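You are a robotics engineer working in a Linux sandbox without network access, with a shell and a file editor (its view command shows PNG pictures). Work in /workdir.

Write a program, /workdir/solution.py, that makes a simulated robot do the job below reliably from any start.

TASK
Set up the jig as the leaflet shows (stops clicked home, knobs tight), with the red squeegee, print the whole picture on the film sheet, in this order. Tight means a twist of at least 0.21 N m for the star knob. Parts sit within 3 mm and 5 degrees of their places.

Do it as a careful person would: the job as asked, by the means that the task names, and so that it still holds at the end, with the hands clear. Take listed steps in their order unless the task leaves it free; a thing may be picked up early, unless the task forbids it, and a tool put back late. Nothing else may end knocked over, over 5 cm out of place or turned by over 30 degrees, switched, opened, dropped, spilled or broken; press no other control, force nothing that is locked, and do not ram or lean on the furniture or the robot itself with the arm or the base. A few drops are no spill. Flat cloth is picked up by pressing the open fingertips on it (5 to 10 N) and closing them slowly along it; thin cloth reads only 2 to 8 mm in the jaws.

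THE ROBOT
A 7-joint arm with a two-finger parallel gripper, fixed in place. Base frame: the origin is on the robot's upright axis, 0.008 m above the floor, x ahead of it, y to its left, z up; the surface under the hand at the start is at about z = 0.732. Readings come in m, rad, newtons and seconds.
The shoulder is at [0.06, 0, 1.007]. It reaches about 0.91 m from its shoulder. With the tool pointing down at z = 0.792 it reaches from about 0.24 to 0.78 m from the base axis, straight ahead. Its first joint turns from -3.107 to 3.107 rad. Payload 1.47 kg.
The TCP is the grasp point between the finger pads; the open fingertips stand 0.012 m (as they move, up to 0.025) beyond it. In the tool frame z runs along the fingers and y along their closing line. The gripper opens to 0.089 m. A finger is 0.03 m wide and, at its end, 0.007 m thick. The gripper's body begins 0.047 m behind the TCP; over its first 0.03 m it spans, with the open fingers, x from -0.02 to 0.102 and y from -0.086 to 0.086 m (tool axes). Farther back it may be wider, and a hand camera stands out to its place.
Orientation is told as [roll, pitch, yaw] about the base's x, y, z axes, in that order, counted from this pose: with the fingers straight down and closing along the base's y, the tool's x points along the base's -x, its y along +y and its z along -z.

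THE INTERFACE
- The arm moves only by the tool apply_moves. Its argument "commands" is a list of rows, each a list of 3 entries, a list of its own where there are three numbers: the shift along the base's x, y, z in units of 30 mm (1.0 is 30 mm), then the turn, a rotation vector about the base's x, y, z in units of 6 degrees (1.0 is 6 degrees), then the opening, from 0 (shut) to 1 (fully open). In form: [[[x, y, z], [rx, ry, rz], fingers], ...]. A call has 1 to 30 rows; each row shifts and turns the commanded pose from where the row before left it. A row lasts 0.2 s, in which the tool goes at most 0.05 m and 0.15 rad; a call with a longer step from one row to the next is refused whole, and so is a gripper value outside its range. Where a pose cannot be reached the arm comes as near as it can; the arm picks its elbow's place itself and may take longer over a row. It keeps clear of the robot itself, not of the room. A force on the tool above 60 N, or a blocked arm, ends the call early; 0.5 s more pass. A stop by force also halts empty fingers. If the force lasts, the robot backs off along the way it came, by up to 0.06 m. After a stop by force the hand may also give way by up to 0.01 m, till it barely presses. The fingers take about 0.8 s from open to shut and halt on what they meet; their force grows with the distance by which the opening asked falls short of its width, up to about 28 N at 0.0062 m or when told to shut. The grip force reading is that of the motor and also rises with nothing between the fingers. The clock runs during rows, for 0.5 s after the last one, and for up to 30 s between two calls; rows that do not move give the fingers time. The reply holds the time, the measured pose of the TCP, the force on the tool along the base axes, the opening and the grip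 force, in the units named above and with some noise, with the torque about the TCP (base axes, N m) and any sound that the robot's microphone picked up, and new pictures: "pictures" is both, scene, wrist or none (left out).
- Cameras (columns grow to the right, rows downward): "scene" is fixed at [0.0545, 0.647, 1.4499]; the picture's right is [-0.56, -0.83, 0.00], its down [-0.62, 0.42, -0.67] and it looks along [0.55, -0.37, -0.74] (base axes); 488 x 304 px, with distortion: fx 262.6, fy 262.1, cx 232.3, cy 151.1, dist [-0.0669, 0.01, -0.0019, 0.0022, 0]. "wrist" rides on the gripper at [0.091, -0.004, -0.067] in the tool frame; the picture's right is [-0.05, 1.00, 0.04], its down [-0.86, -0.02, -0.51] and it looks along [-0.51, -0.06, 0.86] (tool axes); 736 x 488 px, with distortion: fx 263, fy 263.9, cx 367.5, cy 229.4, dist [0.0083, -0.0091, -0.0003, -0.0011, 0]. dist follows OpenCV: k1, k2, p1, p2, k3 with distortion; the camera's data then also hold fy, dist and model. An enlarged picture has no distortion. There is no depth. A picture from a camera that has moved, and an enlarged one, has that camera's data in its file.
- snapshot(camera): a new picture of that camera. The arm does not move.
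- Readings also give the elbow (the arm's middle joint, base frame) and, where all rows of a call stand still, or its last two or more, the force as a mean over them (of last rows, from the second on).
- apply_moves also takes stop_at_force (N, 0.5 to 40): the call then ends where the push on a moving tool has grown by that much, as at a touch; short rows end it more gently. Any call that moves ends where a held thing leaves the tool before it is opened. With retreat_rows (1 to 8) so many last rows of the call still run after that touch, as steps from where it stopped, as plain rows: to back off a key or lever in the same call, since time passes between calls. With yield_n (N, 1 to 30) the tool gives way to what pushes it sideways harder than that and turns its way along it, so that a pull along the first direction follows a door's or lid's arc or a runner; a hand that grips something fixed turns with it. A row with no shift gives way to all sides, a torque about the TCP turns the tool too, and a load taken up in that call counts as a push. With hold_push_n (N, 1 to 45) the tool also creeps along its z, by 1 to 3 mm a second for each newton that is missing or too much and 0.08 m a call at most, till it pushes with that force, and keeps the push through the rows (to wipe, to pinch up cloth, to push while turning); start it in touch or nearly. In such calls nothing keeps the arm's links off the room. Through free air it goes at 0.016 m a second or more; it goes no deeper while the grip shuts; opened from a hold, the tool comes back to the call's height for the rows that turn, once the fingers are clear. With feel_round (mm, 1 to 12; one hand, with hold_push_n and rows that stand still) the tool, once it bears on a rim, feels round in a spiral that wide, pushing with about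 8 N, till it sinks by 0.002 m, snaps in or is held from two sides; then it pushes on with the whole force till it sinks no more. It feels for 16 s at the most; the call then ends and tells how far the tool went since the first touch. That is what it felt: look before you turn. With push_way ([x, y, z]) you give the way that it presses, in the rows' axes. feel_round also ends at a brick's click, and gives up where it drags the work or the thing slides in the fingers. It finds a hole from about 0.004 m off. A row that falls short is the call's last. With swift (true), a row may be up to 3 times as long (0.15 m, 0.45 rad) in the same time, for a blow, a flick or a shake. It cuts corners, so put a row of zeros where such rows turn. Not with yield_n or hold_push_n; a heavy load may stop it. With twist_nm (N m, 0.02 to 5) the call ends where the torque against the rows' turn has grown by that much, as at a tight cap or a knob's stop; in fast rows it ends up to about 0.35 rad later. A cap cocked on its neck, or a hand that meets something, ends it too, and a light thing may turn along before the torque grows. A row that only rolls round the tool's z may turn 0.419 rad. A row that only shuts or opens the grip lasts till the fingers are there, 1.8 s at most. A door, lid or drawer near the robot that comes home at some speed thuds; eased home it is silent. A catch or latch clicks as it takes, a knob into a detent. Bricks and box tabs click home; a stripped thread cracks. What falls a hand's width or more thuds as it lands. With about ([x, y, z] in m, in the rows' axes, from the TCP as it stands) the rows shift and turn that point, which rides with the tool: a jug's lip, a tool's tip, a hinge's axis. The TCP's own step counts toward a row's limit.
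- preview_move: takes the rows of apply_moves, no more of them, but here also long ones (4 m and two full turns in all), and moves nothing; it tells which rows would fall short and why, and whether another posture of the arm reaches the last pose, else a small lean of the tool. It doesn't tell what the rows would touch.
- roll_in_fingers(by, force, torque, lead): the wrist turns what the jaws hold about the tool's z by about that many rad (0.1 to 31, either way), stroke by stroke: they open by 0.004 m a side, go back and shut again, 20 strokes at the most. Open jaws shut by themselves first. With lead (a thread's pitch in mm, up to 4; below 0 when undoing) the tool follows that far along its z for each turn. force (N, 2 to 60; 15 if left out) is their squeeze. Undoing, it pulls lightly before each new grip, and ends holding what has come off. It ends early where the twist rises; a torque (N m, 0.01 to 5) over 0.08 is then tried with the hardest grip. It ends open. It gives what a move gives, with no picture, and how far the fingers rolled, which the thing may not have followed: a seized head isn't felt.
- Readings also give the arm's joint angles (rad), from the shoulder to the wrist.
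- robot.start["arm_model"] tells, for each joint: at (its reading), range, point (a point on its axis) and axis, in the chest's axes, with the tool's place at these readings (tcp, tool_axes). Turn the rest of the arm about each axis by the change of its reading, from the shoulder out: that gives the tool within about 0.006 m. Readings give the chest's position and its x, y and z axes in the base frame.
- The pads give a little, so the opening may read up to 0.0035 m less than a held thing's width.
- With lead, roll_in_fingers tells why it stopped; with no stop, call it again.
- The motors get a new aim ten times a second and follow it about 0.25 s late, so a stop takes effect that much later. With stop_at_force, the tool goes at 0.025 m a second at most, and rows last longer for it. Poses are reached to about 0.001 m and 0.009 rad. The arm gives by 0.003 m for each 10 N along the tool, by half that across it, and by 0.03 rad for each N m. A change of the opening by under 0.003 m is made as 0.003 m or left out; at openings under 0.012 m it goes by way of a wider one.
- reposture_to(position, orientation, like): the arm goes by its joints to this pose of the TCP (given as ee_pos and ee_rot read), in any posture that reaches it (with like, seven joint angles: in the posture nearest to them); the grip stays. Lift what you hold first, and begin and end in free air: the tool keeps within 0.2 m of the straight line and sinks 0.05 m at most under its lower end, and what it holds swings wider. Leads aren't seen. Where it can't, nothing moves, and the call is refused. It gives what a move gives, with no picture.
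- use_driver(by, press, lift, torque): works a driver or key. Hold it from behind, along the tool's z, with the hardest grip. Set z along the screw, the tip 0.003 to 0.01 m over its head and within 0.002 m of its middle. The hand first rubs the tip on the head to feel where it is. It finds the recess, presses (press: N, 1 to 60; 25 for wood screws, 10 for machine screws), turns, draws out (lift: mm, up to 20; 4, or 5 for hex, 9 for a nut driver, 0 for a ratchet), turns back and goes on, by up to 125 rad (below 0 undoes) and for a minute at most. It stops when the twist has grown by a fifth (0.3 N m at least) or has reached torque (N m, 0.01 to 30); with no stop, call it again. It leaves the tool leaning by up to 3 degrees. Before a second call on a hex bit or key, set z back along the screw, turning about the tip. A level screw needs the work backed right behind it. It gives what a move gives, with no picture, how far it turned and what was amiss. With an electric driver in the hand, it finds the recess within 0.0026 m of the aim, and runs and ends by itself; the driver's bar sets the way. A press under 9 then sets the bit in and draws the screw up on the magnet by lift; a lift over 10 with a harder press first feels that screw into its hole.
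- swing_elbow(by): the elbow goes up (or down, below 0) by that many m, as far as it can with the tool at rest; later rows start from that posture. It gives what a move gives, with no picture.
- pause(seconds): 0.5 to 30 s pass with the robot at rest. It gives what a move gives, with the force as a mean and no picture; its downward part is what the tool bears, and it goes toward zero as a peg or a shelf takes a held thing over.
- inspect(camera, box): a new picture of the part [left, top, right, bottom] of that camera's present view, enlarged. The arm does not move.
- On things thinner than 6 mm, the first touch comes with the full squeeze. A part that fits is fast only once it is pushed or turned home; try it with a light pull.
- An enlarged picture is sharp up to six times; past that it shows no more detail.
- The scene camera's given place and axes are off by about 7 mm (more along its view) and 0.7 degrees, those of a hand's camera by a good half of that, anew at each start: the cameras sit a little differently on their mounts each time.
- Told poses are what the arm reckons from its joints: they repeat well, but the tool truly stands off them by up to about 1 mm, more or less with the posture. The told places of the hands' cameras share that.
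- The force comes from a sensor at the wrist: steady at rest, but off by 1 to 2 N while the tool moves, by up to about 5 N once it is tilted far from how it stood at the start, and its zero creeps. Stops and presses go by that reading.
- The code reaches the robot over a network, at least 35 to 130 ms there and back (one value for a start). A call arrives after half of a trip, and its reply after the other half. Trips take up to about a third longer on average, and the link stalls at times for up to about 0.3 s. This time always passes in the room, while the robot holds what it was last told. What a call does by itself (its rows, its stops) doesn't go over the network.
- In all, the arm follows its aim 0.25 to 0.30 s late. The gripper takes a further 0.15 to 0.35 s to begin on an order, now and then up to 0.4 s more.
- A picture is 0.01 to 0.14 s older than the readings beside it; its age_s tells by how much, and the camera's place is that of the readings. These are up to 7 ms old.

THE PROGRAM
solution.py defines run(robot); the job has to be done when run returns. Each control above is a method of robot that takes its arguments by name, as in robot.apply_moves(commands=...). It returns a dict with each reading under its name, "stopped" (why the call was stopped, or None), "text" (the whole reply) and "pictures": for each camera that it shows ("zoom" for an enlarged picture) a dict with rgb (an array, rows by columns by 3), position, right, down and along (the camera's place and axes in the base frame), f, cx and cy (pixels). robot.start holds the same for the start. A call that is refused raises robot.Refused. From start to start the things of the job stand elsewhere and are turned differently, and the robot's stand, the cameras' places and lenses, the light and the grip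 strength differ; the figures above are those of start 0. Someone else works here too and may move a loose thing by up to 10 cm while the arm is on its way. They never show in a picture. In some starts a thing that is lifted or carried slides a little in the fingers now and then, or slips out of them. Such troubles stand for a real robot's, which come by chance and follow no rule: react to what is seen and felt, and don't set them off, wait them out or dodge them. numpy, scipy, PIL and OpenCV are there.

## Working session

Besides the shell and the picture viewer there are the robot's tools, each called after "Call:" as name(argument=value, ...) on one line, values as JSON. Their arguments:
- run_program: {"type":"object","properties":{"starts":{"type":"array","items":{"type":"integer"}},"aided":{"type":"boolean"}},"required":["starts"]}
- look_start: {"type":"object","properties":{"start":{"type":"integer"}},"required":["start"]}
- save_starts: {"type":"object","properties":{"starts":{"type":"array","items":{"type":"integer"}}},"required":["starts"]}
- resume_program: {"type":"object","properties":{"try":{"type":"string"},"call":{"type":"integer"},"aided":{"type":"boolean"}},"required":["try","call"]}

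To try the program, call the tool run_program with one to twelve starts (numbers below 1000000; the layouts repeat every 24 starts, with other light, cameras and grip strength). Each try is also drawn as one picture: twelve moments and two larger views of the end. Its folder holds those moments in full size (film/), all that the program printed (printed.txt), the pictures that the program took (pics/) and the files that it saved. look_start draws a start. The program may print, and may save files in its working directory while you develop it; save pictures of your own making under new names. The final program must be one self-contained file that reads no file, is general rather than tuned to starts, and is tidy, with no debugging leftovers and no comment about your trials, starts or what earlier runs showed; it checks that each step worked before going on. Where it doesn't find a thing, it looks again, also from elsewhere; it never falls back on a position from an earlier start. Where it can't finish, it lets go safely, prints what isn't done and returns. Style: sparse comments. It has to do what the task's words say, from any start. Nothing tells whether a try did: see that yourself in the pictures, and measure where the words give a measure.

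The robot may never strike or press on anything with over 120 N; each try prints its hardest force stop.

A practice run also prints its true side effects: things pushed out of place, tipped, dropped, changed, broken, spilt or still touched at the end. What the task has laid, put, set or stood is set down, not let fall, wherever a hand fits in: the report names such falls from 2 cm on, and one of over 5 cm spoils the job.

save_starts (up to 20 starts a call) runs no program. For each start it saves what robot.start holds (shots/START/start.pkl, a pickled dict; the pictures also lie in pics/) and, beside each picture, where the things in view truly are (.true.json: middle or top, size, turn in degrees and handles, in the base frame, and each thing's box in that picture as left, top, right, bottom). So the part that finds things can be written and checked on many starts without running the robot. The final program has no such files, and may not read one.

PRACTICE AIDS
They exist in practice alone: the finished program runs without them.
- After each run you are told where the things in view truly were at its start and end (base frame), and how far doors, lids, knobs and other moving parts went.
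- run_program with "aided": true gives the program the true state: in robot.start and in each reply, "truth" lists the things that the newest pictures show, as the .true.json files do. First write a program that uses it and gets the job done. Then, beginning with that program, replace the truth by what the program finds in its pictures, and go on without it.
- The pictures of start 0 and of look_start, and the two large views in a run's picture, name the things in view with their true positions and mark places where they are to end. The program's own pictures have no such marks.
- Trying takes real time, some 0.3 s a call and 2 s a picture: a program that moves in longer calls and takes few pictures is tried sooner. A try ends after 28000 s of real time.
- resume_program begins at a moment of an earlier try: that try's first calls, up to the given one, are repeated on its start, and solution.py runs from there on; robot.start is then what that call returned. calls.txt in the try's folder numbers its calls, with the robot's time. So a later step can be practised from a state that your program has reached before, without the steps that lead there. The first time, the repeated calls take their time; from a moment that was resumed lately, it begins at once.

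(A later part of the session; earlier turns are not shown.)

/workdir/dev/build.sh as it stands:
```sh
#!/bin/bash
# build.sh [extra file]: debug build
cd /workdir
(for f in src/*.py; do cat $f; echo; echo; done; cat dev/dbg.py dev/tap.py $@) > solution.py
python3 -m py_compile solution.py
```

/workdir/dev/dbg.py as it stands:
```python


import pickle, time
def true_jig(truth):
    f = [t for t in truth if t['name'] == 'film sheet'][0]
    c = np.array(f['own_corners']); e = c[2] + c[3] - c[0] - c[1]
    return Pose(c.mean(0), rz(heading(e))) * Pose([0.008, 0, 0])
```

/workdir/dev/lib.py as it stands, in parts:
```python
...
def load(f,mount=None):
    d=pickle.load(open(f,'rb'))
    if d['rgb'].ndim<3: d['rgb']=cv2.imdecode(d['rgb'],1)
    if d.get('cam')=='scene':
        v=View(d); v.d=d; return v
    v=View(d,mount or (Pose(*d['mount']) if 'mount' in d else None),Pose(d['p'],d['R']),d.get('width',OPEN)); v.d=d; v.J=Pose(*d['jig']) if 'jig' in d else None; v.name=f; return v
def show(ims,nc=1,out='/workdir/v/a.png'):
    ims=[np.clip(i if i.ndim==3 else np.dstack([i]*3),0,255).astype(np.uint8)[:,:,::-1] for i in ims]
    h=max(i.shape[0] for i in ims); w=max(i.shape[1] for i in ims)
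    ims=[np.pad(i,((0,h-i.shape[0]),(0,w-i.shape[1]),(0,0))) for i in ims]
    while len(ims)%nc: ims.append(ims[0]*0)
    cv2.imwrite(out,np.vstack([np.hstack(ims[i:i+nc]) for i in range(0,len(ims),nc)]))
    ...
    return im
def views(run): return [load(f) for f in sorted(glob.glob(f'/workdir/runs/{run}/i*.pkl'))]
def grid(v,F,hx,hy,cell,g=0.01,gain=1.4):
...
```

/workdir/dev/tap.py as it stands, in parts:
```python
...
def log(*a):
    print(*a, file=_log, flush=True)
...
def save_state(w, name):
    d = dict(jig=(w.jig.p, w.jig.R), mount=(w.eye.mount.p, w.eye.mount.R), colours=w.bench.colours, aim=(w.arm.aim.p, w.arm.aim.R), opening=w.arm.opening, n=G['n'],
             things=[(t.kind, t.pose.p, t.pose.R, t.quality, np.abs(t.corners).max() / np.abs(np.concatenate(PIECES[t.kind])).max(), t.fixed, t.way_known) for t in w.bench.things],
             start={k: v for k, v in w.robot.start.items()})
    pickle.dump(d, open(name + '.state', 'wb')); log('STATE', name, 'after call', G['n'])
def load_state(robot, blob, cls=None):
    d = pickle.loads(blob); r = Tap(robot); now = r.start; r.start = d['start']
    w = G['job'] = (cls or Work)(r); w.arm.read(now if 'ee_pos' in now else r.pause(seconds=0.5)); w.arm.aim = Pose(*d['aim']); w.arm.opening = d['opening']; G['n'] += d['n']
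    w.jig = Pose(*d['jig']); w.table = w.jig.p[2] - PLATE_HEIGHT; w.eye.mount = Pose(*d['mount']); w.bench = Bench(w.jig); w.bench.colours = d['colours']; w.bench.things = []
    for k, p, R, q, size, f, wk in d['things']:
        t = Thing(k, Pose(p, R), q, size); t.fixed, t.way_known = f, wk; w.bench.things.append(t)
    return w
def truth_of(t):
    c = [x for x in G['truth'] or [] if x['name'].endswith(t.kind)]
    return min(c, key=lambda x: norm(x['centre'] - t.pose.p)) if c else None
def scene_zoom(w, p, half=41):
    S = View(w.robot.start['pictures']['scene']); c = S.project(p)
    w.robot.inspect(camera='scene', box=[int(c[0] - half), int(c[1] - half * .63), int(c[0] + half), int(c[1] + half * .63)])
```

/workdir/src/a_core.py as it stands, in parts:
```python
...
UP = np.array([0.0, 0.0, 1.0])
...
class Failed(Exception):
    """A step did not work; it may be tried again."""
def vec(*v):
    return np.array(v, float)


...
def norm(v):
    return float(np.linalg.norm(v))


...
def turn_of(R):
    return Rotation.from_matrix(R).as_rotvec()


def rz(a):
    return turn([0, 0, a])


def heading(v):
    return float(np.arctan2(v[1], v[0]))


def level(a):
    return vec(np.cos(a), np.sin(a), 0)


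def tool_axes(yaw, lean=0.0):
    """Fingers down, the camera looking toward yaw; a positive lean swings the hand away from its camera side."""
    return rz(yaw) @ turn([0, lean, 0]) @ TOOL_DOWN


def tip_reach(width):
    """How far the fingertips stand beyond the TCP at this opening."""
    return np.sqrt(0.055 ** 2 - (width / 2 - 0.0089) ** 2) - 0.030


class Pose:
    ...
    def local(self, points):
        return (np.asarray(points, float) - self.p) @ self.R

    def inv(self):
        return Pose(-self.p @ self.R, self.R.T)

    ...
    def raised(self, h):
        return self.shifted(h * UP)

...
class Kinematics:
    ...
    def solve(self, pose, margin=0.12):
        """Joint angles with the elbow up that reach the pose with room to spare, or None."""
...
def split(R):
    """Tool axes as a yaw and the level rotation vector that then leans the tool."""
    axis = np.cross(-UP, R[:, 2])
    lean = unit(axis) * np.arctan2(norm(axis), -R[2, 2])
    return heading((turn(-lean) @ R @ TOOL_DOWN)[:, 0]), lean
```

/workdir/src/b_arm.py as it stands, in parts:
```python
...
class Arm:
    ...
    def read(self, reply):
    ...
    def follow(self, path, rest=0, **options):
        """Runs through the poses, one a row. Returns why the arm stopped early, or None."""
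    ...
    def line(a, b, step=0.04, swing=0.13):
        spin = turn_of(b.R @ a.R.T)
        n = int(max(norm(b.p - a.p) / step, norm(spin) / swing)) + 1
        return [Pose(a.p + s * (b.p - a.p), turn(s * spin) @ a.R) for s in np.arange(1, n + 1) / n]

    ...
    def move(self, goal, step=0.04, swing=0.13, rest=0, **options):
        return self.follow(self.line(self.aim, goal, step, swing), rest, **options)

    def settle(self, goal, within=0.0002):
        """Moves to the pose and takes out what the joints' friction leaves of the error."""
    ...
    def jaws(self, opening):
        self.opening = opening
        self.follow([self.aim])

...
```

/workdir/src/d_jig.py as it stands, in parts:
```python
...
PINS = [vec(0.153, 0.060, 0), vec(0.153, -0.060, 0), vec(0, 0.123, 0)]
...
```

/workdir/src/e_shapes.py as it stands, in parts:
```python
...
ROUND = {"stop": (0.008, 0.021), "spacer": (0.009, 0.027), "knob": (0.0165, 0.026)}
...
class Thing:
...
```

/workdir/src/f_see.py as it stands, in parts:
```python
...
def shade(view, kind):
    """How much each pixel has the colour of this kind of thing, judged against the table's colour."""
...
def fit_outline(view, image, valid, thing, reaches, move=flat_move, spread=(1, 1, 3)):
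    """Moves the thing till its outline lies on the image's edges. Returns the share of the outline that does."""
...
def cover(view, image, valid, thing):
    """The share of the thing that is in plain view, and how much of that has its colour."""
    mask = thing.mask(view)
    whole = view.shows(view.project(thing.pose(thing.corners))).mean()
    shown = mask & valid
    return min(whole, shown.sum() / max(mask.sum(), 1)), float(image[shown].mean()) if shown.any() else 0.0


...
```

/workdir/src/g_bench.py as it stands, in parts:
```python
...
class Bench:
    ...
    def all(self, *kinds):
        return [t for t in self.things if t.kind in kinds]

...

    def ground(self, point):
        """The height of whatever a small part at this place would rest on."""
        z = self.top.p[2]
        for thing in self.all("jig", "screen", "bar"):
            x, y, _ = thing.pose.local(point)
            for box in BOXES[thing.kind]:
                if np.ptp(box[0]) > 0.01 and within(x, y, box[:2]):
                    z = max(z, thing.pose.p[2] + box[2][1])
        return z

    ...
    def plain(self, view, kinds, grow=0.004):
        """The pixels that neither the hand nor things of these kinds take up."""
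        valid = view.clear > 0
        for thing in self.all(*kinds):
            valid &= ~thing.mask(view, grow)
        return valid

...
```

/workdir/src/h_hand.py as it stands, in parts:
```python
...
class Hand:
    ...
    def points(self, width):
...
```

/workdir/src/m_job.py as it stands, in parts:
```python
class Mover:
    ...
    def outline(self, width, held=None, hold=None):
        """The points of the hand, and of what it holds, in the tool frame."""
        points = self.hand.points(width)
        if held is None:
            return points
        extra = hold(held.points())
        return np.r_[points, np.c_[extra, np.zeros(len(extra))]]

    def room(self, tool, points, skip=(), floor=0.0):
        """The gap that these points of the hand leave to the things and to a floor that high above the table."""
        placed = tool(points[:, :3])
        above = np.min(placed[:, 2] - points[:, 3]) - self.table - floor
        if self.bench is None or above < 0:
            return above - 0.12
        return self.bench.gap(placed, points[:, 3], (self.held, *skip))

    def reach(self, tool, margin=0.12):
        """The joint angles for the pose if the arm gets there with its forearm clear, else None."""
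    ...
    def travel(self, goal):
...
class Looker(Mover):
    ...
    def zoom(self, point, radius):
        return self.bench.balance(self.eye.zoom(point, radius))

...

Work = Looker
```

```bash
cd /workdir; cut -c1-250 $(ls -d runs/* | tail -1)/log.txt | grep -v PIC | tail -50
```

```text
12 27s survey/find_jig/calibrate/travel  command=10 p [546.8 183.6 907.2] r [0.002, 0.002, -0.311] F [-0.2 -0.1 -0.1] T [ 0.   -0.03 -0.01] w88.8 g0.0 q [-0.3  0.3  0.7  1.9 -0.2  1.  -2.3]
jig 0.9697286012526096 [0.4998 0.1421 0.7497] 0.08241510409452142 [ 0.0006 -0.0002  0.0824] [ 0.0051  0.0007 -0.0031] [-0.0048  0.0042 -0.0062]
14 30s survey/find_leaflet/travel  command=7 p [ 40.4  29.7 280.4] r [0.002, -0.499, -0.042] F [-0.4  0.  -0.8] T [-0.03 -0.11 -0.01] w88.8 g0.2 q [-0.3 -0.3  0.7  2.3 -0.1  0.6 -2.7]
leaflet [ 0.2809 -0.1149  0.0713  1.0291] -0.7463286973694138
16 37s survey/look_down/hover/travel  command=22 p [ 12.2 334.5 208.3] r [0.002, 0.45, -2.297] F [-0.7 -0.  -0.2] T [ 0.01 -0.11 -0.03] w88.8 g0.1 q [ 0.2  0.4  0.8  1.8 -0.5  0.6  0.3]
18 40s survey/look_down/hover/travel  command=14 p [ 197.6 -118.2  208.8] r [-0.003, 0.452, -3.084] F [-0.7 -0.  -0.6] T [-0.   -0.13 -0.01] w88.8 g0.0 q [-0.4  0.4  0.5  1.8 -0.3  0.6  0.2]
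20 43s survey/look_down/hover/travel  command=8 p [ 173.  -378.1  208.6] r [0.004, 0.45, 2.812] F [-0.6  0.1 -0.9] T [-0.05 -0.14  0.  ] w88.8 g0.1 q [-0.6  0.4  0.3  1.7 -0.2  0.6  0.1]
22 45s survey/look_down/hover/travel  command=9 p [ -97.7 -414.   208.4] r [0.005, 0.451, 2.503] F [-0.4  0.1 -0.8] T [-0.05 -0.09  0.01] w88.8 g0.1 q [-0.9 -0.3  0.2  2.5  0.1  0.4 -0.1]
24 50s survey/look_down/hover/travel  command=20 p [-170.3 -222.1  209. ] r [-0.002, 0.45, -2.096] F [-0.4 -0.4  0. ] T [ 0.05 -0.05 -0.02] w88.8 g0.1 q [-0.4 -0.6 -0.2  2.6  0.4  1.1 -1.8]
screen 0.5477446 [np.float32(0.0757001), np.float32(0.33690986)] [np.float64(0.9948979591836735), np.float64(0.9948979591836735)]
64.04472351074219 /workdir/runs/010_start0 True
jig [0. 0. 0.] 1.0
leaflet [ 0.2809 -0.1149 -0.018 ] 1.0
squeegee [ 0.142 -0.299  0.039] 0.70416087
holder [ 0.142 -0.299 -0.018] 1.0
screen [ 0.0143  0.3741 -0.0055] 0.9948979591836735
bar [-0.0512 -0.4668 -0.0135] 0.9833333333333333
stop [ 0.0637 -0.2272 -0.01  ] 1.0
stop [ 0.0756 -0.3413 -0.01  ] 1.0
stop [ 0.1877 -0.1114 -0.01  ] 1.0
spacer [-0.0531 -0.249  -0.0045] 0.9619854291280111
spacer [-0.0145 -0.2718 -0.0045] 0.9782870610555013
knob [-0.1098 -0.334  -0.005 ] 0.7395498392282959
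spacer [ 0.1158 -0.4788 -0.0045] 1.0
knob [ 0.1031 -0.5624 -0.005 ] 0.8872727272727273
bar [-0.0672 -0.3842 -0.0135] 0.9916666666666667
knob [-0.128  -0.2473 -0.005 ] 1.0
knob [-0.1013 -0.2084 -0.005 ] 0.9969604863221885
26 65s jaws  command=1 p [-170.2 -222.2  209. ] r [-0.004, 0.45, -2.098] F [-0.4 -0.6  0. ] T [ 0.07 -0.06 -0.01] w0.0 g18.1 q [-0.4 -0.6 -0.2  2.6  0.4  1.1 -1.8] mean force: [-0.47, -0.47, -0.03]
27 69s travel  command=15 p [135.5   0.4  31.2] r [0.004, 0.003, -3.059] F [-0.2  0.   0. ] T [ 0.01 -0.04 -0.01] w0.0 g18.1 q [ 0.2  0.6  0.1  1.7 -0.1  0.8  0.2]
28 73s move  command=25 stop_at=3 p [135.7  -0.   24.9] r [0.004, 0.003, -3.059] F [-0.2 -0.2  0.5] T [ 0.02 -0.01  0.  ] w0.0 g18.7 q [ 0.2  0.7  0.1  1.7 -0.1  0.8  0.2] stopped in row 16: the force on the tool changed by as much as was asked; the 
touch 0.0006565288001722583
29 74s move  command=1 p [134.8   0.1  59. ] r [-0.002, -0.003, -3.06] F [-0.5 -0.4 -0.3] T [ 0.03 -0.07  0.01] w0.0 g18.9 q [ 0.2  0.6  0.1  1.7 -0.1  0.9  0.2]
30 76s travel  command=10 p [-137.6   -0.    30.4] r [-0.002, -0.003, -3.06] F [-0.3 -0.2  0.1] T [ 0.02 -0.05  0.  ] w0.0 g18.0 q [ 0.2 -0.1  0.2  2.7  0.   0.4  0.3]
31 79s move  command=25 stop_at=3 p [-137.     0.1   24.8] r [-0.002, -0.003, -3.06] F [-0.2 -0.1  0.3] T [ 0.01 -0.02 -0.01] w0.0 g18.3 q [ 0.2 -0.   0.2  2.7  0.   0.4  0.3] stopped in row 12: the force on the tool changed by as much as was asked; 
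touch 0.0005565288001722693
32 80s move  command=1 p [-137.7   -0.1   61. ] r [-0.004, -0.002, -3.06] F [-0.1  0.  -0.2] T [ 0.    0.   -0.02] w0.0 g18.4 q [ 0.2 -0.2  0.2  2.7  0.1  0.6  0.3]
33 84s travel  command=16 p [ 39.7 142.6  30. ] r [0.0, 0.0, -1.489] F [-0.3 -0.1  0. ] T [ 0.02 -0.04  0.  ] w0.0 g17.8 q [ 0.3  0.5  0.3  1.9 -0.2  0.7 -1. ]
34 87s move  command=25 stop_at=3 p [ 39.7 142.8  24.9] r [0.0, 0.0, -1.489] F [-0.3 -0.2  0.3] T [ 0.01 -0.03  0.  ] w0.0 g18.0 q [ 0.3  0.6  0.3  1.9 -0.2  0.7 -0.9] stopped in row 14: the force on the tool changed by as much as was asked; the comm
touch 0.0006565288001722583
35 88s move  command=1 p [ 39.4 143.4  59.6] r [0.0, 0.0, -1.491] F [-0.1 -0.2 -0.5] T [ 0.03 -0.01 -0.01] w0.0 g18.0 q [ 0.3  0.5  0.3  1.9 -0.2  0.8 -1. ]
36 94s travel  command=28 p [   0.1 -140.    30.3] r [0.0, 0.0, 1.655] F [-0.3  0.1  0.2] T [-0.02 -0.05  0.  ] w0.0 g17.7 q [ 0.3  0.3 -0.3  2.3  0.2  0.6  1.4]
37 97s move  command=25 stop_at=3 p [   0.2 -140.1   24.9] r [0.0, 0.0, 1.655] F [-0.4  0.1  0.1] T [-0.02 -0.07  0.01] w0.0 g18.1 q [ 0.3  0.3 -0.3  2.3  0.2  0.6  1.4] stopped in row 12: the force on the tool changed by as much as was asked; the co
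touch 0.0006565288001722583
38 98s move  command=1 p [  -0.2 -140.6   60. ] r [-0.002, 0.0, 1.655] F [-0.5 -0.1  0.2] T [-0.01 -0.07 -0.01] w0.0 g18.2 q [ 0.3  0.2 -0.3  2.3  0.1  0.6  1.4]
39 103s travel  command=19 p [219.9  99.7  11.7] r [0.0, -0.002, -3.061] F [-0.3 -0.2 -0.2] T [ 0.01 -0.05 -0.01] w0.0 g18.0 q [ 0.4  1.1  0.   0.9 -0.   1.1  0.3]
40 106s move  command=25 stop_at=3 p [221.  100.1   6.9] r [0.0, 0.002, -3.061] F [-0.3  0.1  0.8] T [-0.02 -0.06 -0.01] w0.0 g18.5 q [ 0.4  1.1  0.   0.9 -0.   1.1  0.3] stopped in row 14: the force on the tool changed by as much as was asked; the c
touch 0.000656528800172352
41 108s move  command=1 p [219.1  99.5  41.1] r [0.0, 0.002, -3.061] F [-0.4  0.   0.2] T [-0.   -0.06  0.  ] w0.0 g18.1 q [ 0.4  1.   0.   1.  -0.   1.1  0.3]
STATE s1 after call 41
```

```bash
cd /workdir && cat >> src/h_hand.py <<'E'


def pinch(point, yaw, lean, width, below, aside=0.0):
    """The tool's pose that has the point amid the pads, with their lowest corner that far below it."""
    R, slant = tool_axes(yaw, lean), max(abs(lean), 1e-6)
    forward = level(yaw) if lean <= 0 else -level(yaw)
    front = min(below / np.tan(slant), 0.031 / np.cos(slant) - below * np.tan(slant))
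    corner = point - below * UP - forward * (front - below * np.tan(slant)) / 2
    return Pose(corner + aside * level(yaw) - R @ vec(0.0155 if lean > 0 else -0.0155, 0, tip_reach(width)), R)
E
cat > dev/x1.py <<'E'
def refit(w,t):
    v=w.zoom(t.pose.p,0.03); im=shade(v,t.kind); p0=t.pose
    q=fit_outline(v,im,v.clear>0,t,(0.004,0.002,0.001)); log('refit',q,(t.pose.p-p0.p)*1000,turn_of(t.pose.R@p0.R.T),truth_of(t))
def run(robot):
    w=load_state(robot,open('/workdir/runs/010_start0/s1.state','rb').read()); arm=w.arm; J=w.jig; B=w.bench
    B.things.append(Thing('spacer',Pose([0.624,-0.059,0.746])))
    t=min(B.all('stop'),key=lambda t:norm(J.local(t.pose.p)-[0.0756,-0.34,0]))
    h=np.radians(100)
    if t.pose.R[:,2]@level(h)>0: t.pose=t.pose*Pose(R=np.diag([1.,-1,-1]))
    def grip(lean,aside=0): return pinch(t.pose.p,heading(t.pose.R[:,2]),lean,0.016,0.006,aside)
    arm.opening=0.03
    for lean in (0,0.5,0.8,1.05): log(lean,w.room(grip(lean,0.003),w.outline(0.03),[t]),w.reach(grip(lean)))
    w.travel(grip(1.05,0.003).raised(0.04)); refit(w,t)
    T=grip(1.05,0.003); arm.settle(T.raised(0.02)); arm.move(T,0.004,stop_at_force=5,rest=1); scene_zoom(w,t.pose.p)
    arm.jaws(0.0); w.zoom(t.pose.p,0.02)
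    w.held,w.hold=t,arm.pose.inv()*t.pose; w.hold.p[1]=0; log('hold',w.hold.p,w.hold.R[:,2])
    arm.move(T.raised(0.03)); w.zoom(arm.pose(w.hold.p),0.02)
    best=None
    for a in np.arange(0,6.28,0.26):
        P=Pose(J(PINS[0])+UP*0.0135,rz(a))*w.hold.inv()
        r=w.room(P,w.outline(0.016)); q=w.reach(P); log(a,r,q)
        if q is not None and (best is None or r-0.001*abs(q[6])>best[0]): best=r-0.001*abs(q[6]),P
    P=best[1]
    w.travel(P.raised(0.03)); arm.settle(P.raised(0.014)); w.zoom(J(PINS[0])+UP*0.02,0.025); scene_zoom(w,J(PINS[0]))
    save_state(w,'s2')
    arm.move(arm.aim.raised(-0.016),0.001,stop_at_force=6); w.zoom(J(PINS[0])+UP*0.02,0.025)
    arm.move(arm.aim.raised(-0.016),0.001,stop_at_force=20); w.zoom(J(PINS[0])+UP*0.02,0.025);scene_zoom(w,J(PINS[0]))
    log(truth_of(Thing('stop',Pose(J(PINS[0])))))
    arm.jaws(0.03); w.held=None; t.pose=Pose(J(PINS[0])+UP*0.0135)
    T=Pose(J(PINS[0])+UP*(0.025+0.045),tool_axes(J.yaw+np.pi))
    w.travel(T); w.zoom(t.pose.p,0.02); log(truth_of(t));arm.jaws(0)
    for f in (4,15,20,20):
        arm.move(arm.aim.raised(-0.028),0.001,stop_at_force=f)
        if arm.heard or arm.force[2]>35: break
    arm.move(T); arm.jaws(0.03); w.zoom(t.pose.p,0.02); log(truth_of(t))
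    save_state(w,'s3')
E
dev/build.sh dev/x1.py; cat > dev/l.sh <<'E'
#!/bin/bash
# l.sh [run] [lines]
r=${1:-$(ls /workdir/runs | tail -1)}
grep -v ' PIC ' /workdir/runs/$r/log.txt | sed -e 's/the force on the tool changed by as much as was asked.*/FORCE/; s/mean force/mF/; s/  */ /g; s/\[ /[/g; s/command=/n/; s/ r \[[^]]*\]//; s/ q \[[^]]*\]//' | cut -c1-${3:-260} | tail -${2:-60}
E
chmod +x dev/l.sh; cat > dev/p.py <<'E'
exec(open('/workdir/dev/lib.py').read())
# p.py run ncols width [numbers]
run=sys.argv[1] if sys.argv[1]!='-' else sorted(os.listdir('/workdir/runs'))[-1]
fs=sorted(glob.glob(f'/workdir/runs/{run}/i*.pkl'))
def wanted(n): return any((int(a.split('-')[0])<=n<=int(a.split('-')[-1])) for a in sys.argv[4:])
if sys.argv[4:]: fs=[f for f in fs if wanted(int(f[-8:-4]))]
W=int(sys.argv[3]); out=[]
for f in fs:
    im=load(f).rgb; im=cv2.resize(im,(W,int(W*im.shape[0]/im.shape[1])),interpolation=cv2.INTER_AREA); im=255*(im/255)**0.75
    im=np.ascontiguousarray(im.astype(np.uint8)); cv2.putText(im,f[-8:-4],(3,14),0,0.5,(255,255,0),1); out.append(im)
show(out,int(sys.argv[2]))
E
```

```text
(no output)
```

Call:
resume_program(try="010_start0", call=41, aided=true)

```text
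start 0: the program ran to its end; ended at 170 s after 35 calls; force stops 0; side effects: none; picture: runs/011_start0/film.png
truly, at the start (base frame, m): teal printing screen middle [0.483, 0.517, 0.745], turned 56.0 degrees; brass spacer middle [0.624, -0.059, 0.746], turned 92.0 degrees; brass spacer middle [0.466, -0.109, 0.746], turned -10.0 degrees; brass spacer middle [0.508, -0.131, 0.746], turned 160.0 degrees; brass spacer middle [0.651, -0.326, 0.746], turned 72.0 degrees; clamp bar middle [0.465, -0.247, 0.737], turned -82.0 degrees; clamp bar middle [0.487, -0.328, 0.737], turned -73.0 degrees; register stop middle [0.601, -0.192, 0.74], turned -80.0 degrees; register stop middle [0.58, -0.079, 0.74], turned 170.0 degrees; star knob middle [0.418, -0.199, 0.745], turned 90.0 degrees; star knob middle [0.415, -0.074, 0.745], turned -97.0 degrees; star knob middle [0.392, -0.115, 0.745], turned 98.0 degrees; star knob middle [0.649, -0.411, 0.745], turned -14.0 degrees; red squeegee middle [0.667, -0.146, 0.789], turned -86.0 degrees; film sheet middle [0.492, 0.141, 0.75], its own corners [[0.375, 0.218, 0.75], [0.389, 0.048, 0.75], [0.608, 0.065, 0.75], [0.595, 0.235, 0.75]], 100% lying open
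truly, at the end (base frame, m): teal printing screen middle [0.483, 0.517, 0.745], turned 56.0 degrees; brass spacer middle [0.624, -0.059, 0.746], turned 92.0 degrees; brass spacer middle [0.466, -0.109, 0.746], turned -10.0 degrees; brass spacer middle [0.508, -0.131, 0.746], turned 160.0 degrees; brass spacer middle [0.651, -0.326, 0.746], turned 72.0 degrees; clamp bar middle [0.465, -0.247, 0.737], turned -82.0 degrees; clamp bar middle [0.487, -0.328, 0.737], turned -73.0 degrees; register stop middle [0.58, -0.079, 0.74], turned 170.0 degrees; register stop middle [0.698, 0.045, 0.74], turned 89.0 degrees; star knob middle [0.418, -0.199, 0.745], turned 90.0 degrees; star knob middle [0.415, -0.074, 0.745], turned -97.0 degrees; star knob middle [0.392, -0.115, 0.745], turned 98.0 degrees; star knob middle [0.649, -0.411, 0.745], turned -14.0 degrees; red squeegee middle [0.667, -0.146, 0.789], turned -86.0 degrees; film sheet middle [0.492, 0.141, 0.75], its own corners [[0.375, 0.218, 0.75], [0.389, 0.048, 0.75], [0.608, 0.065, 0.75], [0.595, 0.235, 0.75]], 100% lying open; leaflet middle [0.876, 0.072, 0.859], turned -82.0 degrees
```

```bash
cd /workdir; dev/l.sh; python3 dev/p.py - 4 400
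```

```text
0 -0.012912123607284085 [-0.286 0.6185 0. 1.8154 -0.0001 0.7076 -1.7376]
0.5 -0.13137230966404256 [-0.5448 0.8309 0. 1.4905 0.512 1.0997 -2.2974]
0.8 -0.13826499655696955 [-0.6383 1.0237 0. 1.2507 0.6854 1.3905 -2.4034]
1.05 -0.14348102102518678 [-0.7019 1.2427 0. 0.983 0.8128 1.6464 -2.4153]
42 115s travel n29 p [69.3 -369.5 22.8] F [-1.2 -1.4 1. ] T [-0.04 -0.08 -0.11] w30.0 g0.1
refit 1.0 [-1.6739 -0.2449 0. ] [0. -0. 0.0186] {'name': 'register stop', 'centre': [0.601, -0.192, 0.74], 'size': [0.016, 0.016, 0.021], 'yaw': -80.0, 'tilt': 90, 'foot_top_z': [0.732, 0.748]}
44 117s settle/move n4 p [68.7 -371.4 7.7] F [-2.6 -2.5 9.3] T [0.07 0.02 -0.13] w30.4 g0.9
45 118s move n7 stop_at=5 p [68.6 -371.3 7.8] F [-2.1 -1.2 2.7] T [-0.02 -0.09 -0.12] w29.5 g0.1 stopped in row 2: FORCE
47 119s jaws n1 p [68.1 -369.7 7.7] F [-1.3 -1.6 1. ] T [-0.01 -0.09 -0.13] w0.0 g22.4 mF: [-1.2, -1.68, 1.52]
hold [-0.001 0. 0.0339] [-0.4958 0.002 -0.8684]
49 120s move n1 p [67.9 -368.1 12.5] F [-1.4 -1.4 0.9] T [-0.03 -0.09 -0.14] w0.0 g22.4
0.0 0.008578292563507665 [0.3207 0.5277 0. 2.0137 -0.9905 0.1867 -1.8762]
0.26 0.008594504407803441 [0.2776 0.526 0. 2.0872 -0.6783 0.0123 -2.4458]
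0.52 0.008834272834550131 [0.42 0.5275 0. 2.0547 0.8672 0.0662 2.1908]
0.78 0.009136899001000957 [0.3568 0.5299 0. 1.9964 0.996 0.2461 1.7889]
1.04 0.00900100039108425 [0.2852 0.5526 0. 1.9262 0.9368 0.4362 1.5693]
1.3 0.00872055499564802 [0.2254 0.6018 0. 1.8186 0.833 0.6309 1.4037]
1.56 0.008576935980654723 [0.184 0.6761 0. 1.671 0.7215 0.8282 1.2592]
1.82 0.008591339243870136 [0.1623 0.7732 0. 1.4844 0.6147 1.0279 1.1227]
2.08 0.008825807157643958 [0.1588 0.8936 0. 1.256 0.5158 1.2325 0.9882]
2.34 0.009119144794062999 [0.1705 1.0483 0. 0.9647 0.4244 1.4522 0.8533]
2.6 0.009015922154371948 None
2.8600000000000003 -0.004150676601565498 None
3.12 -0.01162970738607872 None
3.38 -0.0103664634695751 None
3.64 0.00880975585712903 None
3.9000000000000004 0.009101811022682095 None
4.16 0.009031290169424323 None
4.42 0.008747252717124097 [0.5129 1.2936 0. 0.508 -0.3557 1.72 -0.7487]
4.68 0.008575992396601534 [0.5328 1.0212 0. 1.0157 -0.4383 1.4163 -0.8662]
4.94 0.008586767950132962 [0.5424 0.8735 0. 1.2941 -0.5308 1.2004 -1.0011]
5.2 0.008794223583099491 [0.5363 0.7569 0. 1.5155 -0.6309 0.9968 -1.1356]
5.46 0.009084902119506034 [0.5116 0.6632 0. 1.6961 -0.7388 0.7975 -1.2727]
5.720000000000001 0.009047100375505185 [0.4672 0.5926 0. 1.8378 -0.8503 0.6006 -1.4194]
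5.98 0.008761408707028809 [0.405 0.5475 0. 1.9391 -0.9508 0.4064 -1.5901]
6.24 0.008576405700076655 [0.3326 0.5286 0. 2.0048 -0.996 0.2173 -1.8243]
51 127s travel n30 p [168.7 -54.2 132.7] F [-0.7 -0.5 0.9] T [-0.01 -0.12 -0.07] w0.0 g22.4
52 130s travel n12 p [163.2 47.1 71.7] F [-0.5 -0.4 1. ] T [-0.01 -0.1 -0.05] w0.0 g22.6
53 131s settle/move n3 p [163.2 47.4 56.1] F [-0.4 -0.4 1.1] T [-0.03 -0.1 -0.04] w0.0 g22.6
54 132s settle n1 p [164. 46.8 56. ] F [-0.6 -0.4 1. ] T [-0.01 -0.13 -0.05] w0.0 g23.2
55 133s settle n1 p [164.9 46.4 56.1] F [-0.3 -0.5 1.2] T [-0.02 -0.11 -0.04] w0.0 g22.8
56 134s settle n1 p [164.9 46.5 56.2] F [-0.5 -0.4 1.2] T [-0.03 -0.13 -0.05] w0.0 g22.3
57 134s settle n1 p [163.2 46.4 56.8] F [-0.3 -0.5 0.8] T [0.01 -0.07 -0.03] w0.0 g23.1
58 135s settle n1 p [164. 46.1 56.2] F [-0.8 -0.4 0.9] T [-0. -0.14 -0.06] w0.0 g22.9
STATE s2 after call 60
61 139s move n17 stop_at=6 p [164.2 46.5 41.2] F [-0.5 -0.7 1.2] T [0. -0.11 -0.07] w0.0 g23.0
63 143s move n17 stop_at=20 p [165.5 45.4 30.8] F [-2.1 -1.9 8.9] T [0.04 -0.02 -0.02] w0.0 g22.8
{'name': 'register stop', 'centre': [0.698, 0.045, 0.74], 'size': [0.016, 0.016, 0.021], 'yaw': 89.0, 'tilt': 90, 'foot_top_z': [0.732, 0.748]}
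66 145s jaws n1 p [165.5 45.3 30.8] F [-0.4 -0.4 1.1] T [-0.02 -0.11 -0.06] w30.0 g0.0 mF: [-0.49, -0.64, 1.36]
67 149s travel n14 p [151.8 61.6 71.8] F [-0.7 -0. 0.3] T [0.01 -0.11 0. ] w30.0 g0.0
{'name': 'register stop', 'centre': [0.58, -0.079, 0.74], 'size': [0.016, 0.016, 0.021], 'yaw': 170.0, 'tilt': 90, 'foot_top_z': [0.732, 0.748]}
69 150s jaws n1 p [152. 61.5 71.8] F [-0.7 -0.2 0.1] T [0.04 -0.11 0. ] w0.0 g22.5 mF: [-0.58, -0.08, 0.12]
70 157s move n29 stop_at=4 p [152.2 60.9 42.2] F [-0.6 0.2 0.4] T [-0.02 -0.09 -0.01] w0.0 g22.4
71 161s move n29 stop_at=15 p [153.2 61. 36.6] F [-0.7 0.2 0.8] T [-0.02 -0.09 -0.01] w0.0 g23.5 stopped in row 16: FORCE
72 164s move n29 stop_at=20 p [152.1 61. 36.8] F [-1.3 0. 1.3] T [-0.05 -0.08 0. ] w0.0 g22.5 stopped in row 12: FORCE
73 167s move n29 stop_at=20 p [152.6 61.1 36.8] F [-0.8 -0.1 1.1] T [-0.02 -0.04 -0.01] w0.0 g23.0 stopped in row 12: FORCE
74 168s move n1 p [152.4 60.1 68.6] F [-0.6 0. 0.3] T [-0.01 -0.08 -0.01] w0.0 g22.8
75 170s jaws n1 p [152.4 60.1 68.7] F [-0.7 0.3 0.2] T [-0.03 -0.1 -0.01] w30.0 g0.0 mF: [-0.55, 0.15, 0.21]
{'name': 'register stop', 'centre': [0.58, -0.079, 0.74], 'size': [0.016, 0.016, 0.021], 'yaw': 170.0, 'tilt': 90, 'foot_top_z': [0.732, 0.748]}
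STATE s3 after call 76
```

View /workdir/v/a.png

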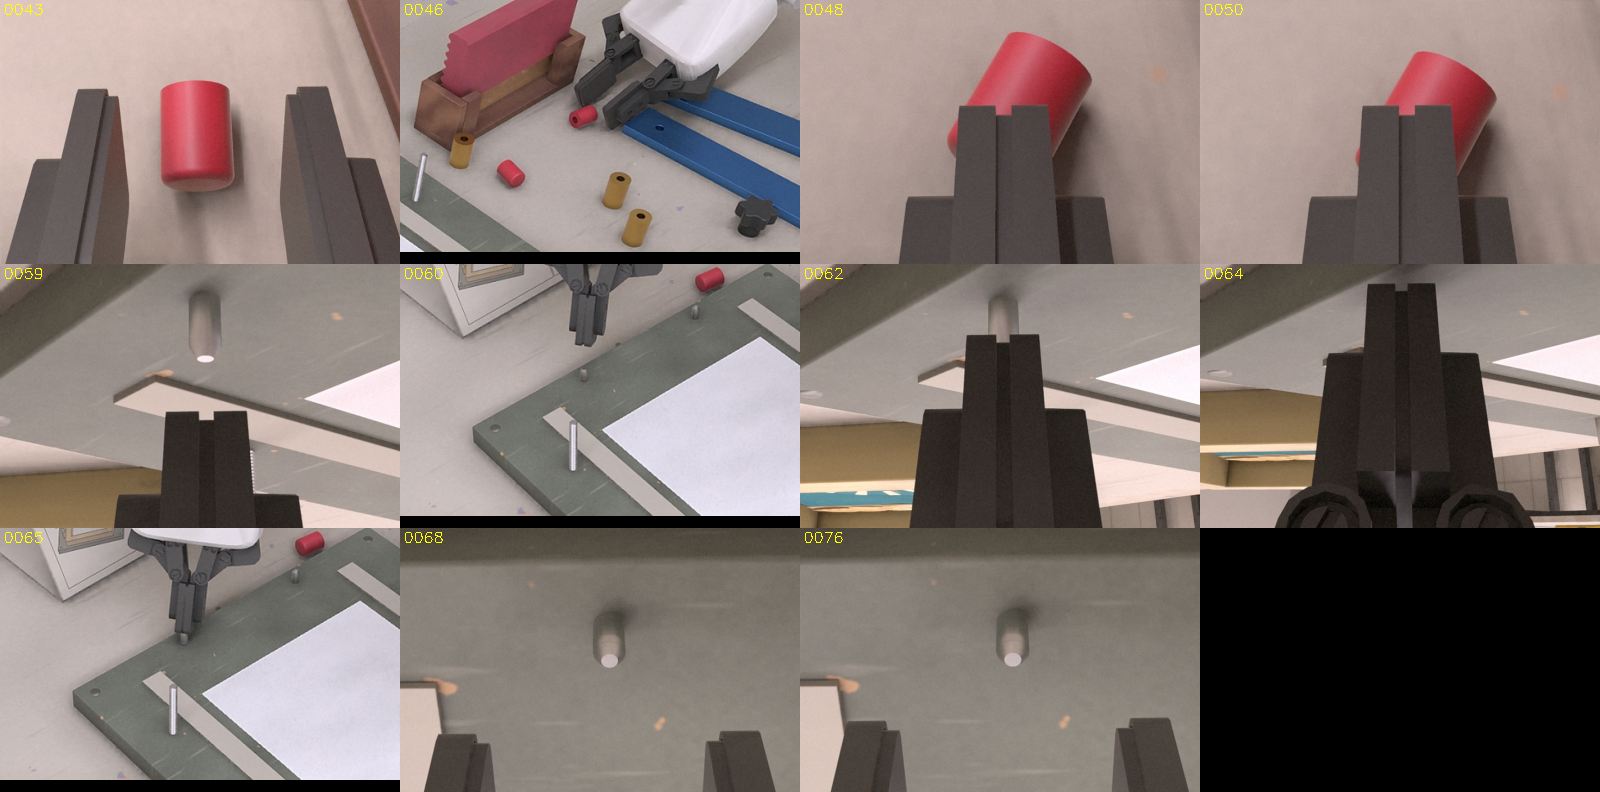

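```bash
cd /workdir && sed -i 's/vec(0.0155 if lean > 0 else -0.0155, 0/vec(-0.0155 if lean > 0 else 0.0155, 0/' src/h_hand.py && python3 - <<'E'
s=open('/workdir/src/m_job.py').read()
s=s.replace('\n\nWork = Looker\n','')
open('/workdir/src/m_job.py','w').write(s)
E
cat > src/i_grip.py <<'E'
class Grip:
    """A way to hold a thing: `hold` is the thing's pose in the tool frame."""

    def __init__(self, thing, tool, width, cost):
        self.hold, self.width, self.cost = tool.inv() * thing.pose, width, cost
        self.opening = width + 0.014

    def tool(self, pose):
        return pose * self.hold.inv()


def plain_grips(thing, leans):
    """Grips from above, with the hand leaning by these angles about its closing line."""
    pose, both = thing.pose, vec(0, np.pi)
    if thing.kind == "screen":
        ways = [(pose([0, y, 0.001]), pose.yaw + both, 0.025, 0.009, (0, -0.015, 0.015, -0.03, 0.03), 0) for y in (-0.1025, 0.1025)]
        ways.append((pose([-0.1325, 0, 0.001]), pose.yaw + both + np.pi / 2, 0.025, 0.009, (0,), 0.5))
    elif thing.kind == "bar":
        ways = [(pose.p, pose.yaw + both, 0.04, 0.003, (0, -0.01, 0.01, -0.02, 0.02, -0.035, 0.035), 0)]
    elif thing.kind == "squeegee":
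        ways = [(pose([0, 0, 0.033]), pose.yaw + both + np.pi / 2, 0.022, 0.016, (0,), 0)]
    elif thing.lying:
        radius, height = ROUND[thing.kind]
        yaws = heading(pose.R[:, 2]) + both
        ways = [(pose.p, yaws, 2 * radius, radius - 0.002, (0, -0.006, 0.006, -0.011, 0.011), 0),
                (pose.p, yaws + np.pi / 2, height, radius - 0.003, (0, -0.006, 0.006, -0.011, 0.011), 0.3)]
    elif thing.kind == "knob":
        ways = [(pose([0, 0, 0.007]), pose.yaw + np.arange(6) * np.pi / 3, 0.029, 0.009, (0,), 0)]
    else:
        radius, height = ROUND[thing.kind]
        ways = [(pose.p + (height / 2 - 0.008) * UP, np.arange(12) * np.pi / 6, 2 * radius, 0.008, (0, -0.007, 0.007), 0)]
    return [Grip(thing, pinch(point, yaw, lean, width, below, aside), width, cost + abs(lean) + 25 * abs(aside))
            for point, yaws, width, below, asides, cost in ways for yaw in yaws for aside in asides for lean in leans]


def raising_grips(thing):
    """Slanting grips on a lying part, from which a quarter turn of the wrist stands it up."""
    radius, height = ROUND[thing.kind]
    pose, yaw = thing.pose, heading(thing.pose.R[:, 2])
    point = pose([0, 0, height / 2 - 0.007])
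    return [Grip(thing, pinch(point, yaw + flip, lean, 2 * radius, radius - 0.0012), 2 * radius, cost)
            for flip, lean, cost in ((0, 1.0, 0), (0, 0.87, 0.2), (np.pi, -0.52, 0.3))]
E
cat > src/n_handle.py <<'E'
LEANS = (0, 0.25, -0.25, 0.5, -0.5, 0.8)


class Handler(Looker):
    """Taking things and putting them down."""

    def strain(self, tool, points, skip, least):
        """What it costs to have the hand there, as tight places and stretched joints do; None if it can't be."""
        room = self.room(tool, points, skip)
        q = self.reach(tool) if room > least else None
        if q is None or self.kin.solve(tool.raised(0.07)) is None:
            return None
        return 200 * max(0.0, 0.006 - room) + 0.05 * abs(q[6]) + max(0.0, 0.7 - q[3]) + 2 * max(0.0, 0.35 - abs(q[5]))

    def possible(self, thing, grips):
        """The grips that can be taken where the thing lies, the best first."""
        good = []
        for grip in sorted(grips, key=lambda g: g.cost):
            if len(good) > 12 and grip.cost > good[0].cost:
                break
            for slack, extra in ((0.014, 0), (0.007, 0.4)):
                cost = self.strain(grip.tool(thing.pose), self.hand.points(grip.width + slack), [thing], 0.002)
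                if cost is not None:
                    grip.opening, grip.cost = grip.width + slack, grip.cost + cost + extra
                    good.append(grip)
                    break
        return sorted(good, key=lambda g: g.cost)

    def choose(self, thing, grips, places, skip=()):
        """The best grip and place that go together, or None. places(grip) gives costs and poses of the thing."""
        best = (np.inf, None)
        for grip in self.possible(thing, grips):
            for cost, place in places(grip):
                if grip.cost + cost < best[0]:
                    extra = self.strain(grip.tool(place), self.hand.points(grip.width + 0.007), [thing, *skip], 0.0015)
                    if extra is not None and grip.cost + cost + extra < best[0]:
                        best = (grip.cost + cost + extra, (grip, place))
        return best[1]

    def turned(self, grip, pose, count=12):
        """The pose turned about the upright in steps that square the hand with the jig."""
        first = self.jig.yaw - split(grip.tool(pose).R)[0]
        return [Pose(pose.p, rz(first + k * 2 * np.pi / count) @ pose.R) for k in range(count)]

    def free_spots(self, thing):
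        """Bare places of the table within easy reach, the best first."""
        spots = []
        for x, y in itertools.product(np.arange(-0.12, 0.32, 0.025), np.arange(-0.6, 0.55, 0.025)):
            spot = self.bench.top([x, y, 0])
            if 0.3 < self.kin.radius(spot) < 0.68:
                gap = self.bench.gap(spot[None], np.zeros(1), [thing], 0.08)
                if gap > 0.035:
                    spots.append((0.1 * norm(spot - thing.pose.p) + 0.1 * abs(self.kin.radius(spot) - 0.5) - gap, spot))
        return [spot for _, spot in sorted(spots, key=lambda s: s[0])]

    def refit(self, thing):
        """Measures the thing anew from close by."""
        view = self.zoom(thing.pose.p, 0.04)
        image, valid = shade(view, thing.kind), self.bench.plain(view, ("squeegee", "holder"), 0.001)
        new = Thing(thing.kind, thing.pose)
        share = fit_outline(view, image, valid, new, (0.005, 0.002, 0.001))
        shown, colour = cover(view, image, valid, new)
        log('refit', share, shown, colour, (new.pose.p - thing.pose.p) * 1000, turn_of(new.pose.R @ thing.pose.R.T))
        if share < 0.6 or colour < 0.6:
            raise Failed(f"the {thing.kind} is not where it was")
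        thing.pose = new.pose

    def take(self, thing, grip):
        arm = self.arm
        arm.opening = grip.opening
        self.travel(grip.tool(thing.pose).raised(0.04))
        self.refit(thing)
        tool = grip.tool(thing.pose)
        arm.follow(arm.line(arm.aim, tool.raised(0.03)) + arm.line(tool.raised(0.03), tool.raised(0.02)))
        if arm.move(tool, 0.005, rest=1, stop_at_force=6) and arm.pose.p[2] > tool.p[2] + 0.003:
            raise Failed(f"the fingers met something beside the {thing.kind}")
        arm.jaws(0.0)
        if not -0.005 < arm.width - grip.width < 0.003:
            raise Failed(f"the fingers missed the {thing.kind}")
        self.held, self.hold = thing, arm.pose.inv() * thing.pose
        self.hold.p[1] = grip.hold.p[1]

    def release(self, slack=0.007):
        thing = self.held
        thing.pose = self.arm.pose * self.hold
        self.arm.jaws(self.arm.width + slack + 0.002)
        self.held = None
        return thing

    def set_down(self, place):
        tool = place * self.hold.inv()
        self.travel(tool.raised(0.012))
        self.arm.move(tool.raised(-0.003), 0.003, stop_at_force=4)
        self.release().pose = place

    def make_room(self, thing, wanted):
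        """Moves the thing to a bare place where one of the wanted grips can be taken."""
        grips = self.possible(thing, plain_grips(thing, LEANS))[:6]
        old = thing.pose
        for spot in self.free_spots(thing)[:40]:
            options = []
            for k in range(12):
                thing.pose = Pose(spot + (old.p[2] - self.bench.ground(old.p, thing)) * UP, rz(k * np.pi / 6) @ old.R)
                options += [(grip.cost, thing.pose) for grip in self.possible(thing, wanted(thing))[:1] if grip.cost < 0.5]
            thing.pose = old
            for grip, (_, place) in itertools.product(grips, sorted(options, key=lambda option: option[0])):
                if self.strain(grip.tool(place), self.hand.points(grip.opening), [thing], 0.005) is not None:
                    self.take(thing, grip)
                    return self.set_down(place)
        raise Failed(f"no way to take the {thing.kind}")
E
python3 - <<'E'
s=open('/workdir/src/g_bench.py').read()
s=s.replace("def ground(self, point):","def ground(self, point, but=None):").replace("if np.ptp(box[0]) > 0.01 and","if thing is not but and np.ptp(box[0]) > 0.01 and")
open('/workdir/src/g_bench.py','w').write(s)
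E
cat > dev/x1.py <<'E'
Work=Handler
def run(robot):
    w=load_state(robot,open('/workdir/runs/010_start0/s1.state','rb').read()); arm=w.arm; J=w.jig; B=w.bench
    B.things.append(Thing('spacer',Pose([0.624,-0.059,0.746])))
    t=min(B.all('stop'),key=lambda t:norm(J.local(t.pose.p)-[0.0756,-0.34,0]))
    h=np.radians(100)
    if t.pose.R[:,2]@level(h)>0: t.pose=t.pose*Pose(R=np.diag([1.,-1,-1]))
    t0=time.time(); w.make_room(t,lambda t:raising_grips(t)[:1]); log('room',time.time()-t0)
    pin=J(PINS[0]); t0=time.time()
    grip,place=w.choose(t,raising_grips(t),lambda g:[(0,p) for p in w.turned(g,Pose(pin+UP*0.017))]); log('choose',time.time()-t0)
    w.take(t,grip); scene_zoom(w,t.pose.p); w.zoom(t.pose.p,0.02); log('hold',w.hold.p,w.hold.R[:,2])
    P=Pose(pin+UP*0.0105,place.R)*w.hold.inv()
    w.travel(P.raised(0.03)); arm.settle(P.raised(0.017)); w.zoom(pin+UP*0.02,0.025); scene_zoom(w,pin)
    save_state(w,'s2')
    arm.move(arm.aim.raised(-0.018),0.001,stop_at_force=6); w.zoom(pin+UP*0.02,0.025); log('z',arm.pose.p[2]-P.p[2])
    log(truth_of(Thing('stop',Pose(pin))))
    w.release()
    T=Pose(pin+UP*(0.025+0.04),tool_axes(J.yaw+np.pi))
    w.travel(T); w.zoom(t.pose.p,0.02); log(truth_of(t));arm.jaws(0)
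    for f in (4,15,30,40):
        arm.move(arm.aim.raised(-0.028),0.001,stop_at_force=f)
        if arm.heard: break
    arm.move(T); arm.jaws(0.03); w.zoom(t.pose.p,0.02); log(truth_of(t))
    save_state(w,'s3')
E
dev/build.sh dev/x1.py
```

```text
(no output)
```

Call:
resume_program(try="010_start0", call=41, aided=true)

```text
start 0: the program ran to its end; ended at 196 s after 41 calls; force stops 0; side effects: none; picture: runs/012_start0/film.png
truly, at the start (base frame, m): teal printing screen middle [0.483, 0.517, 0.745], turned 56.0 degrees; brass spacer middle [0.624, -0.059, 0.746], turned 92.0 degrees; brass spacer middle [0.466, -0.109, 0.746], turned -10.0 degrees; brass spacer middle [0.508, -0.131, 0.746], turned 160.0 degrees; brass spacer middle [0.651, -0.326, 0.746], turned 72.0 degrees; clamp bar middle [0.465, -0.247, 0.737], turned -82.0 degrees; clamp bar middle [0.487, -0.328, 0.737], turned -73.0 degrees; register stop middle [0.601, -0.192, 0.74], turned -80.0 degrees; register stop middle [0.58, -0.079, 0.74], turned 170.0 degrees; star knob middle [0.418, -0.199, 0.745], turned 90.0 degrees; star knob middle [0.415, -0.074, 0.745], turned -97.0 degrees; star knob middle [0.392, -0.115, 0.745], turned 98.0 degrees; star knob middle [0.649, -0.411, 0.745], turned -14.0 degrees; red squeegee middle [0.667, -0.146, 0.789], turned -86.0 degrees; film sheet middle [0.492, 0.141, 0.75], its own corners [[0.375, 0.218, 0.75], [0.389, 0.048, 0.75], [0.608, 0.065, 0.75], [0.595, 0.235, 0.75]], 100% lying open
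truly, at the end (base frame, m): teal printing screen middle [0.483, 0.517, 0.745], turned 56.0 degrees; brass spacer middle [0.624, -0.059, 0.746], turned 92.0 degrees; brass spacer middle [0.466, -0.109, 0.746], turned -10.0 degrees; brass spacer middle [0.508, -0.131, 0.746], turned 160.0 degrees; brass spacer middle [0.651, -0.326, 0.746], turned 72.0 degrees; clamp bar middle [0.465, -0.247, 0.737], turned -82.0 degrees; clamp bar middle [0.487, -0.328, 0.737], turned -73.0 degrees; register stop middle [0.648, 0.214, 0.761], turned 70.0 degrees; register stop middle [0.58, -0.079, 0.74], turned 170.0 degrees; register stop middle [0.698, 0.045, 0.74], turned 89.0 degrees; star knob middle [0.418, -0.199, 0.745], turned 90.0 degrees; star knob middle [0.415, -0.074, 0.745], turned -97.0 degrees; star knob middle [0.392, -0.115, 0.745], turned 98.0 degrees; star knob middle [0.649, -0.411, 0.745], turned -14.0 degrees; red squeegee middle [0.667, -0.146, 0.789], turned -86.0 degrees; film sheet middle [0.492, 0.141, 0.75], its own corners [[0.375, 0.218, 0.75], [0.389, 0.048, 0.75], [0.608, 0.065, 0.75], [0.595, 0.235, 0.75]], 100% lying open
```

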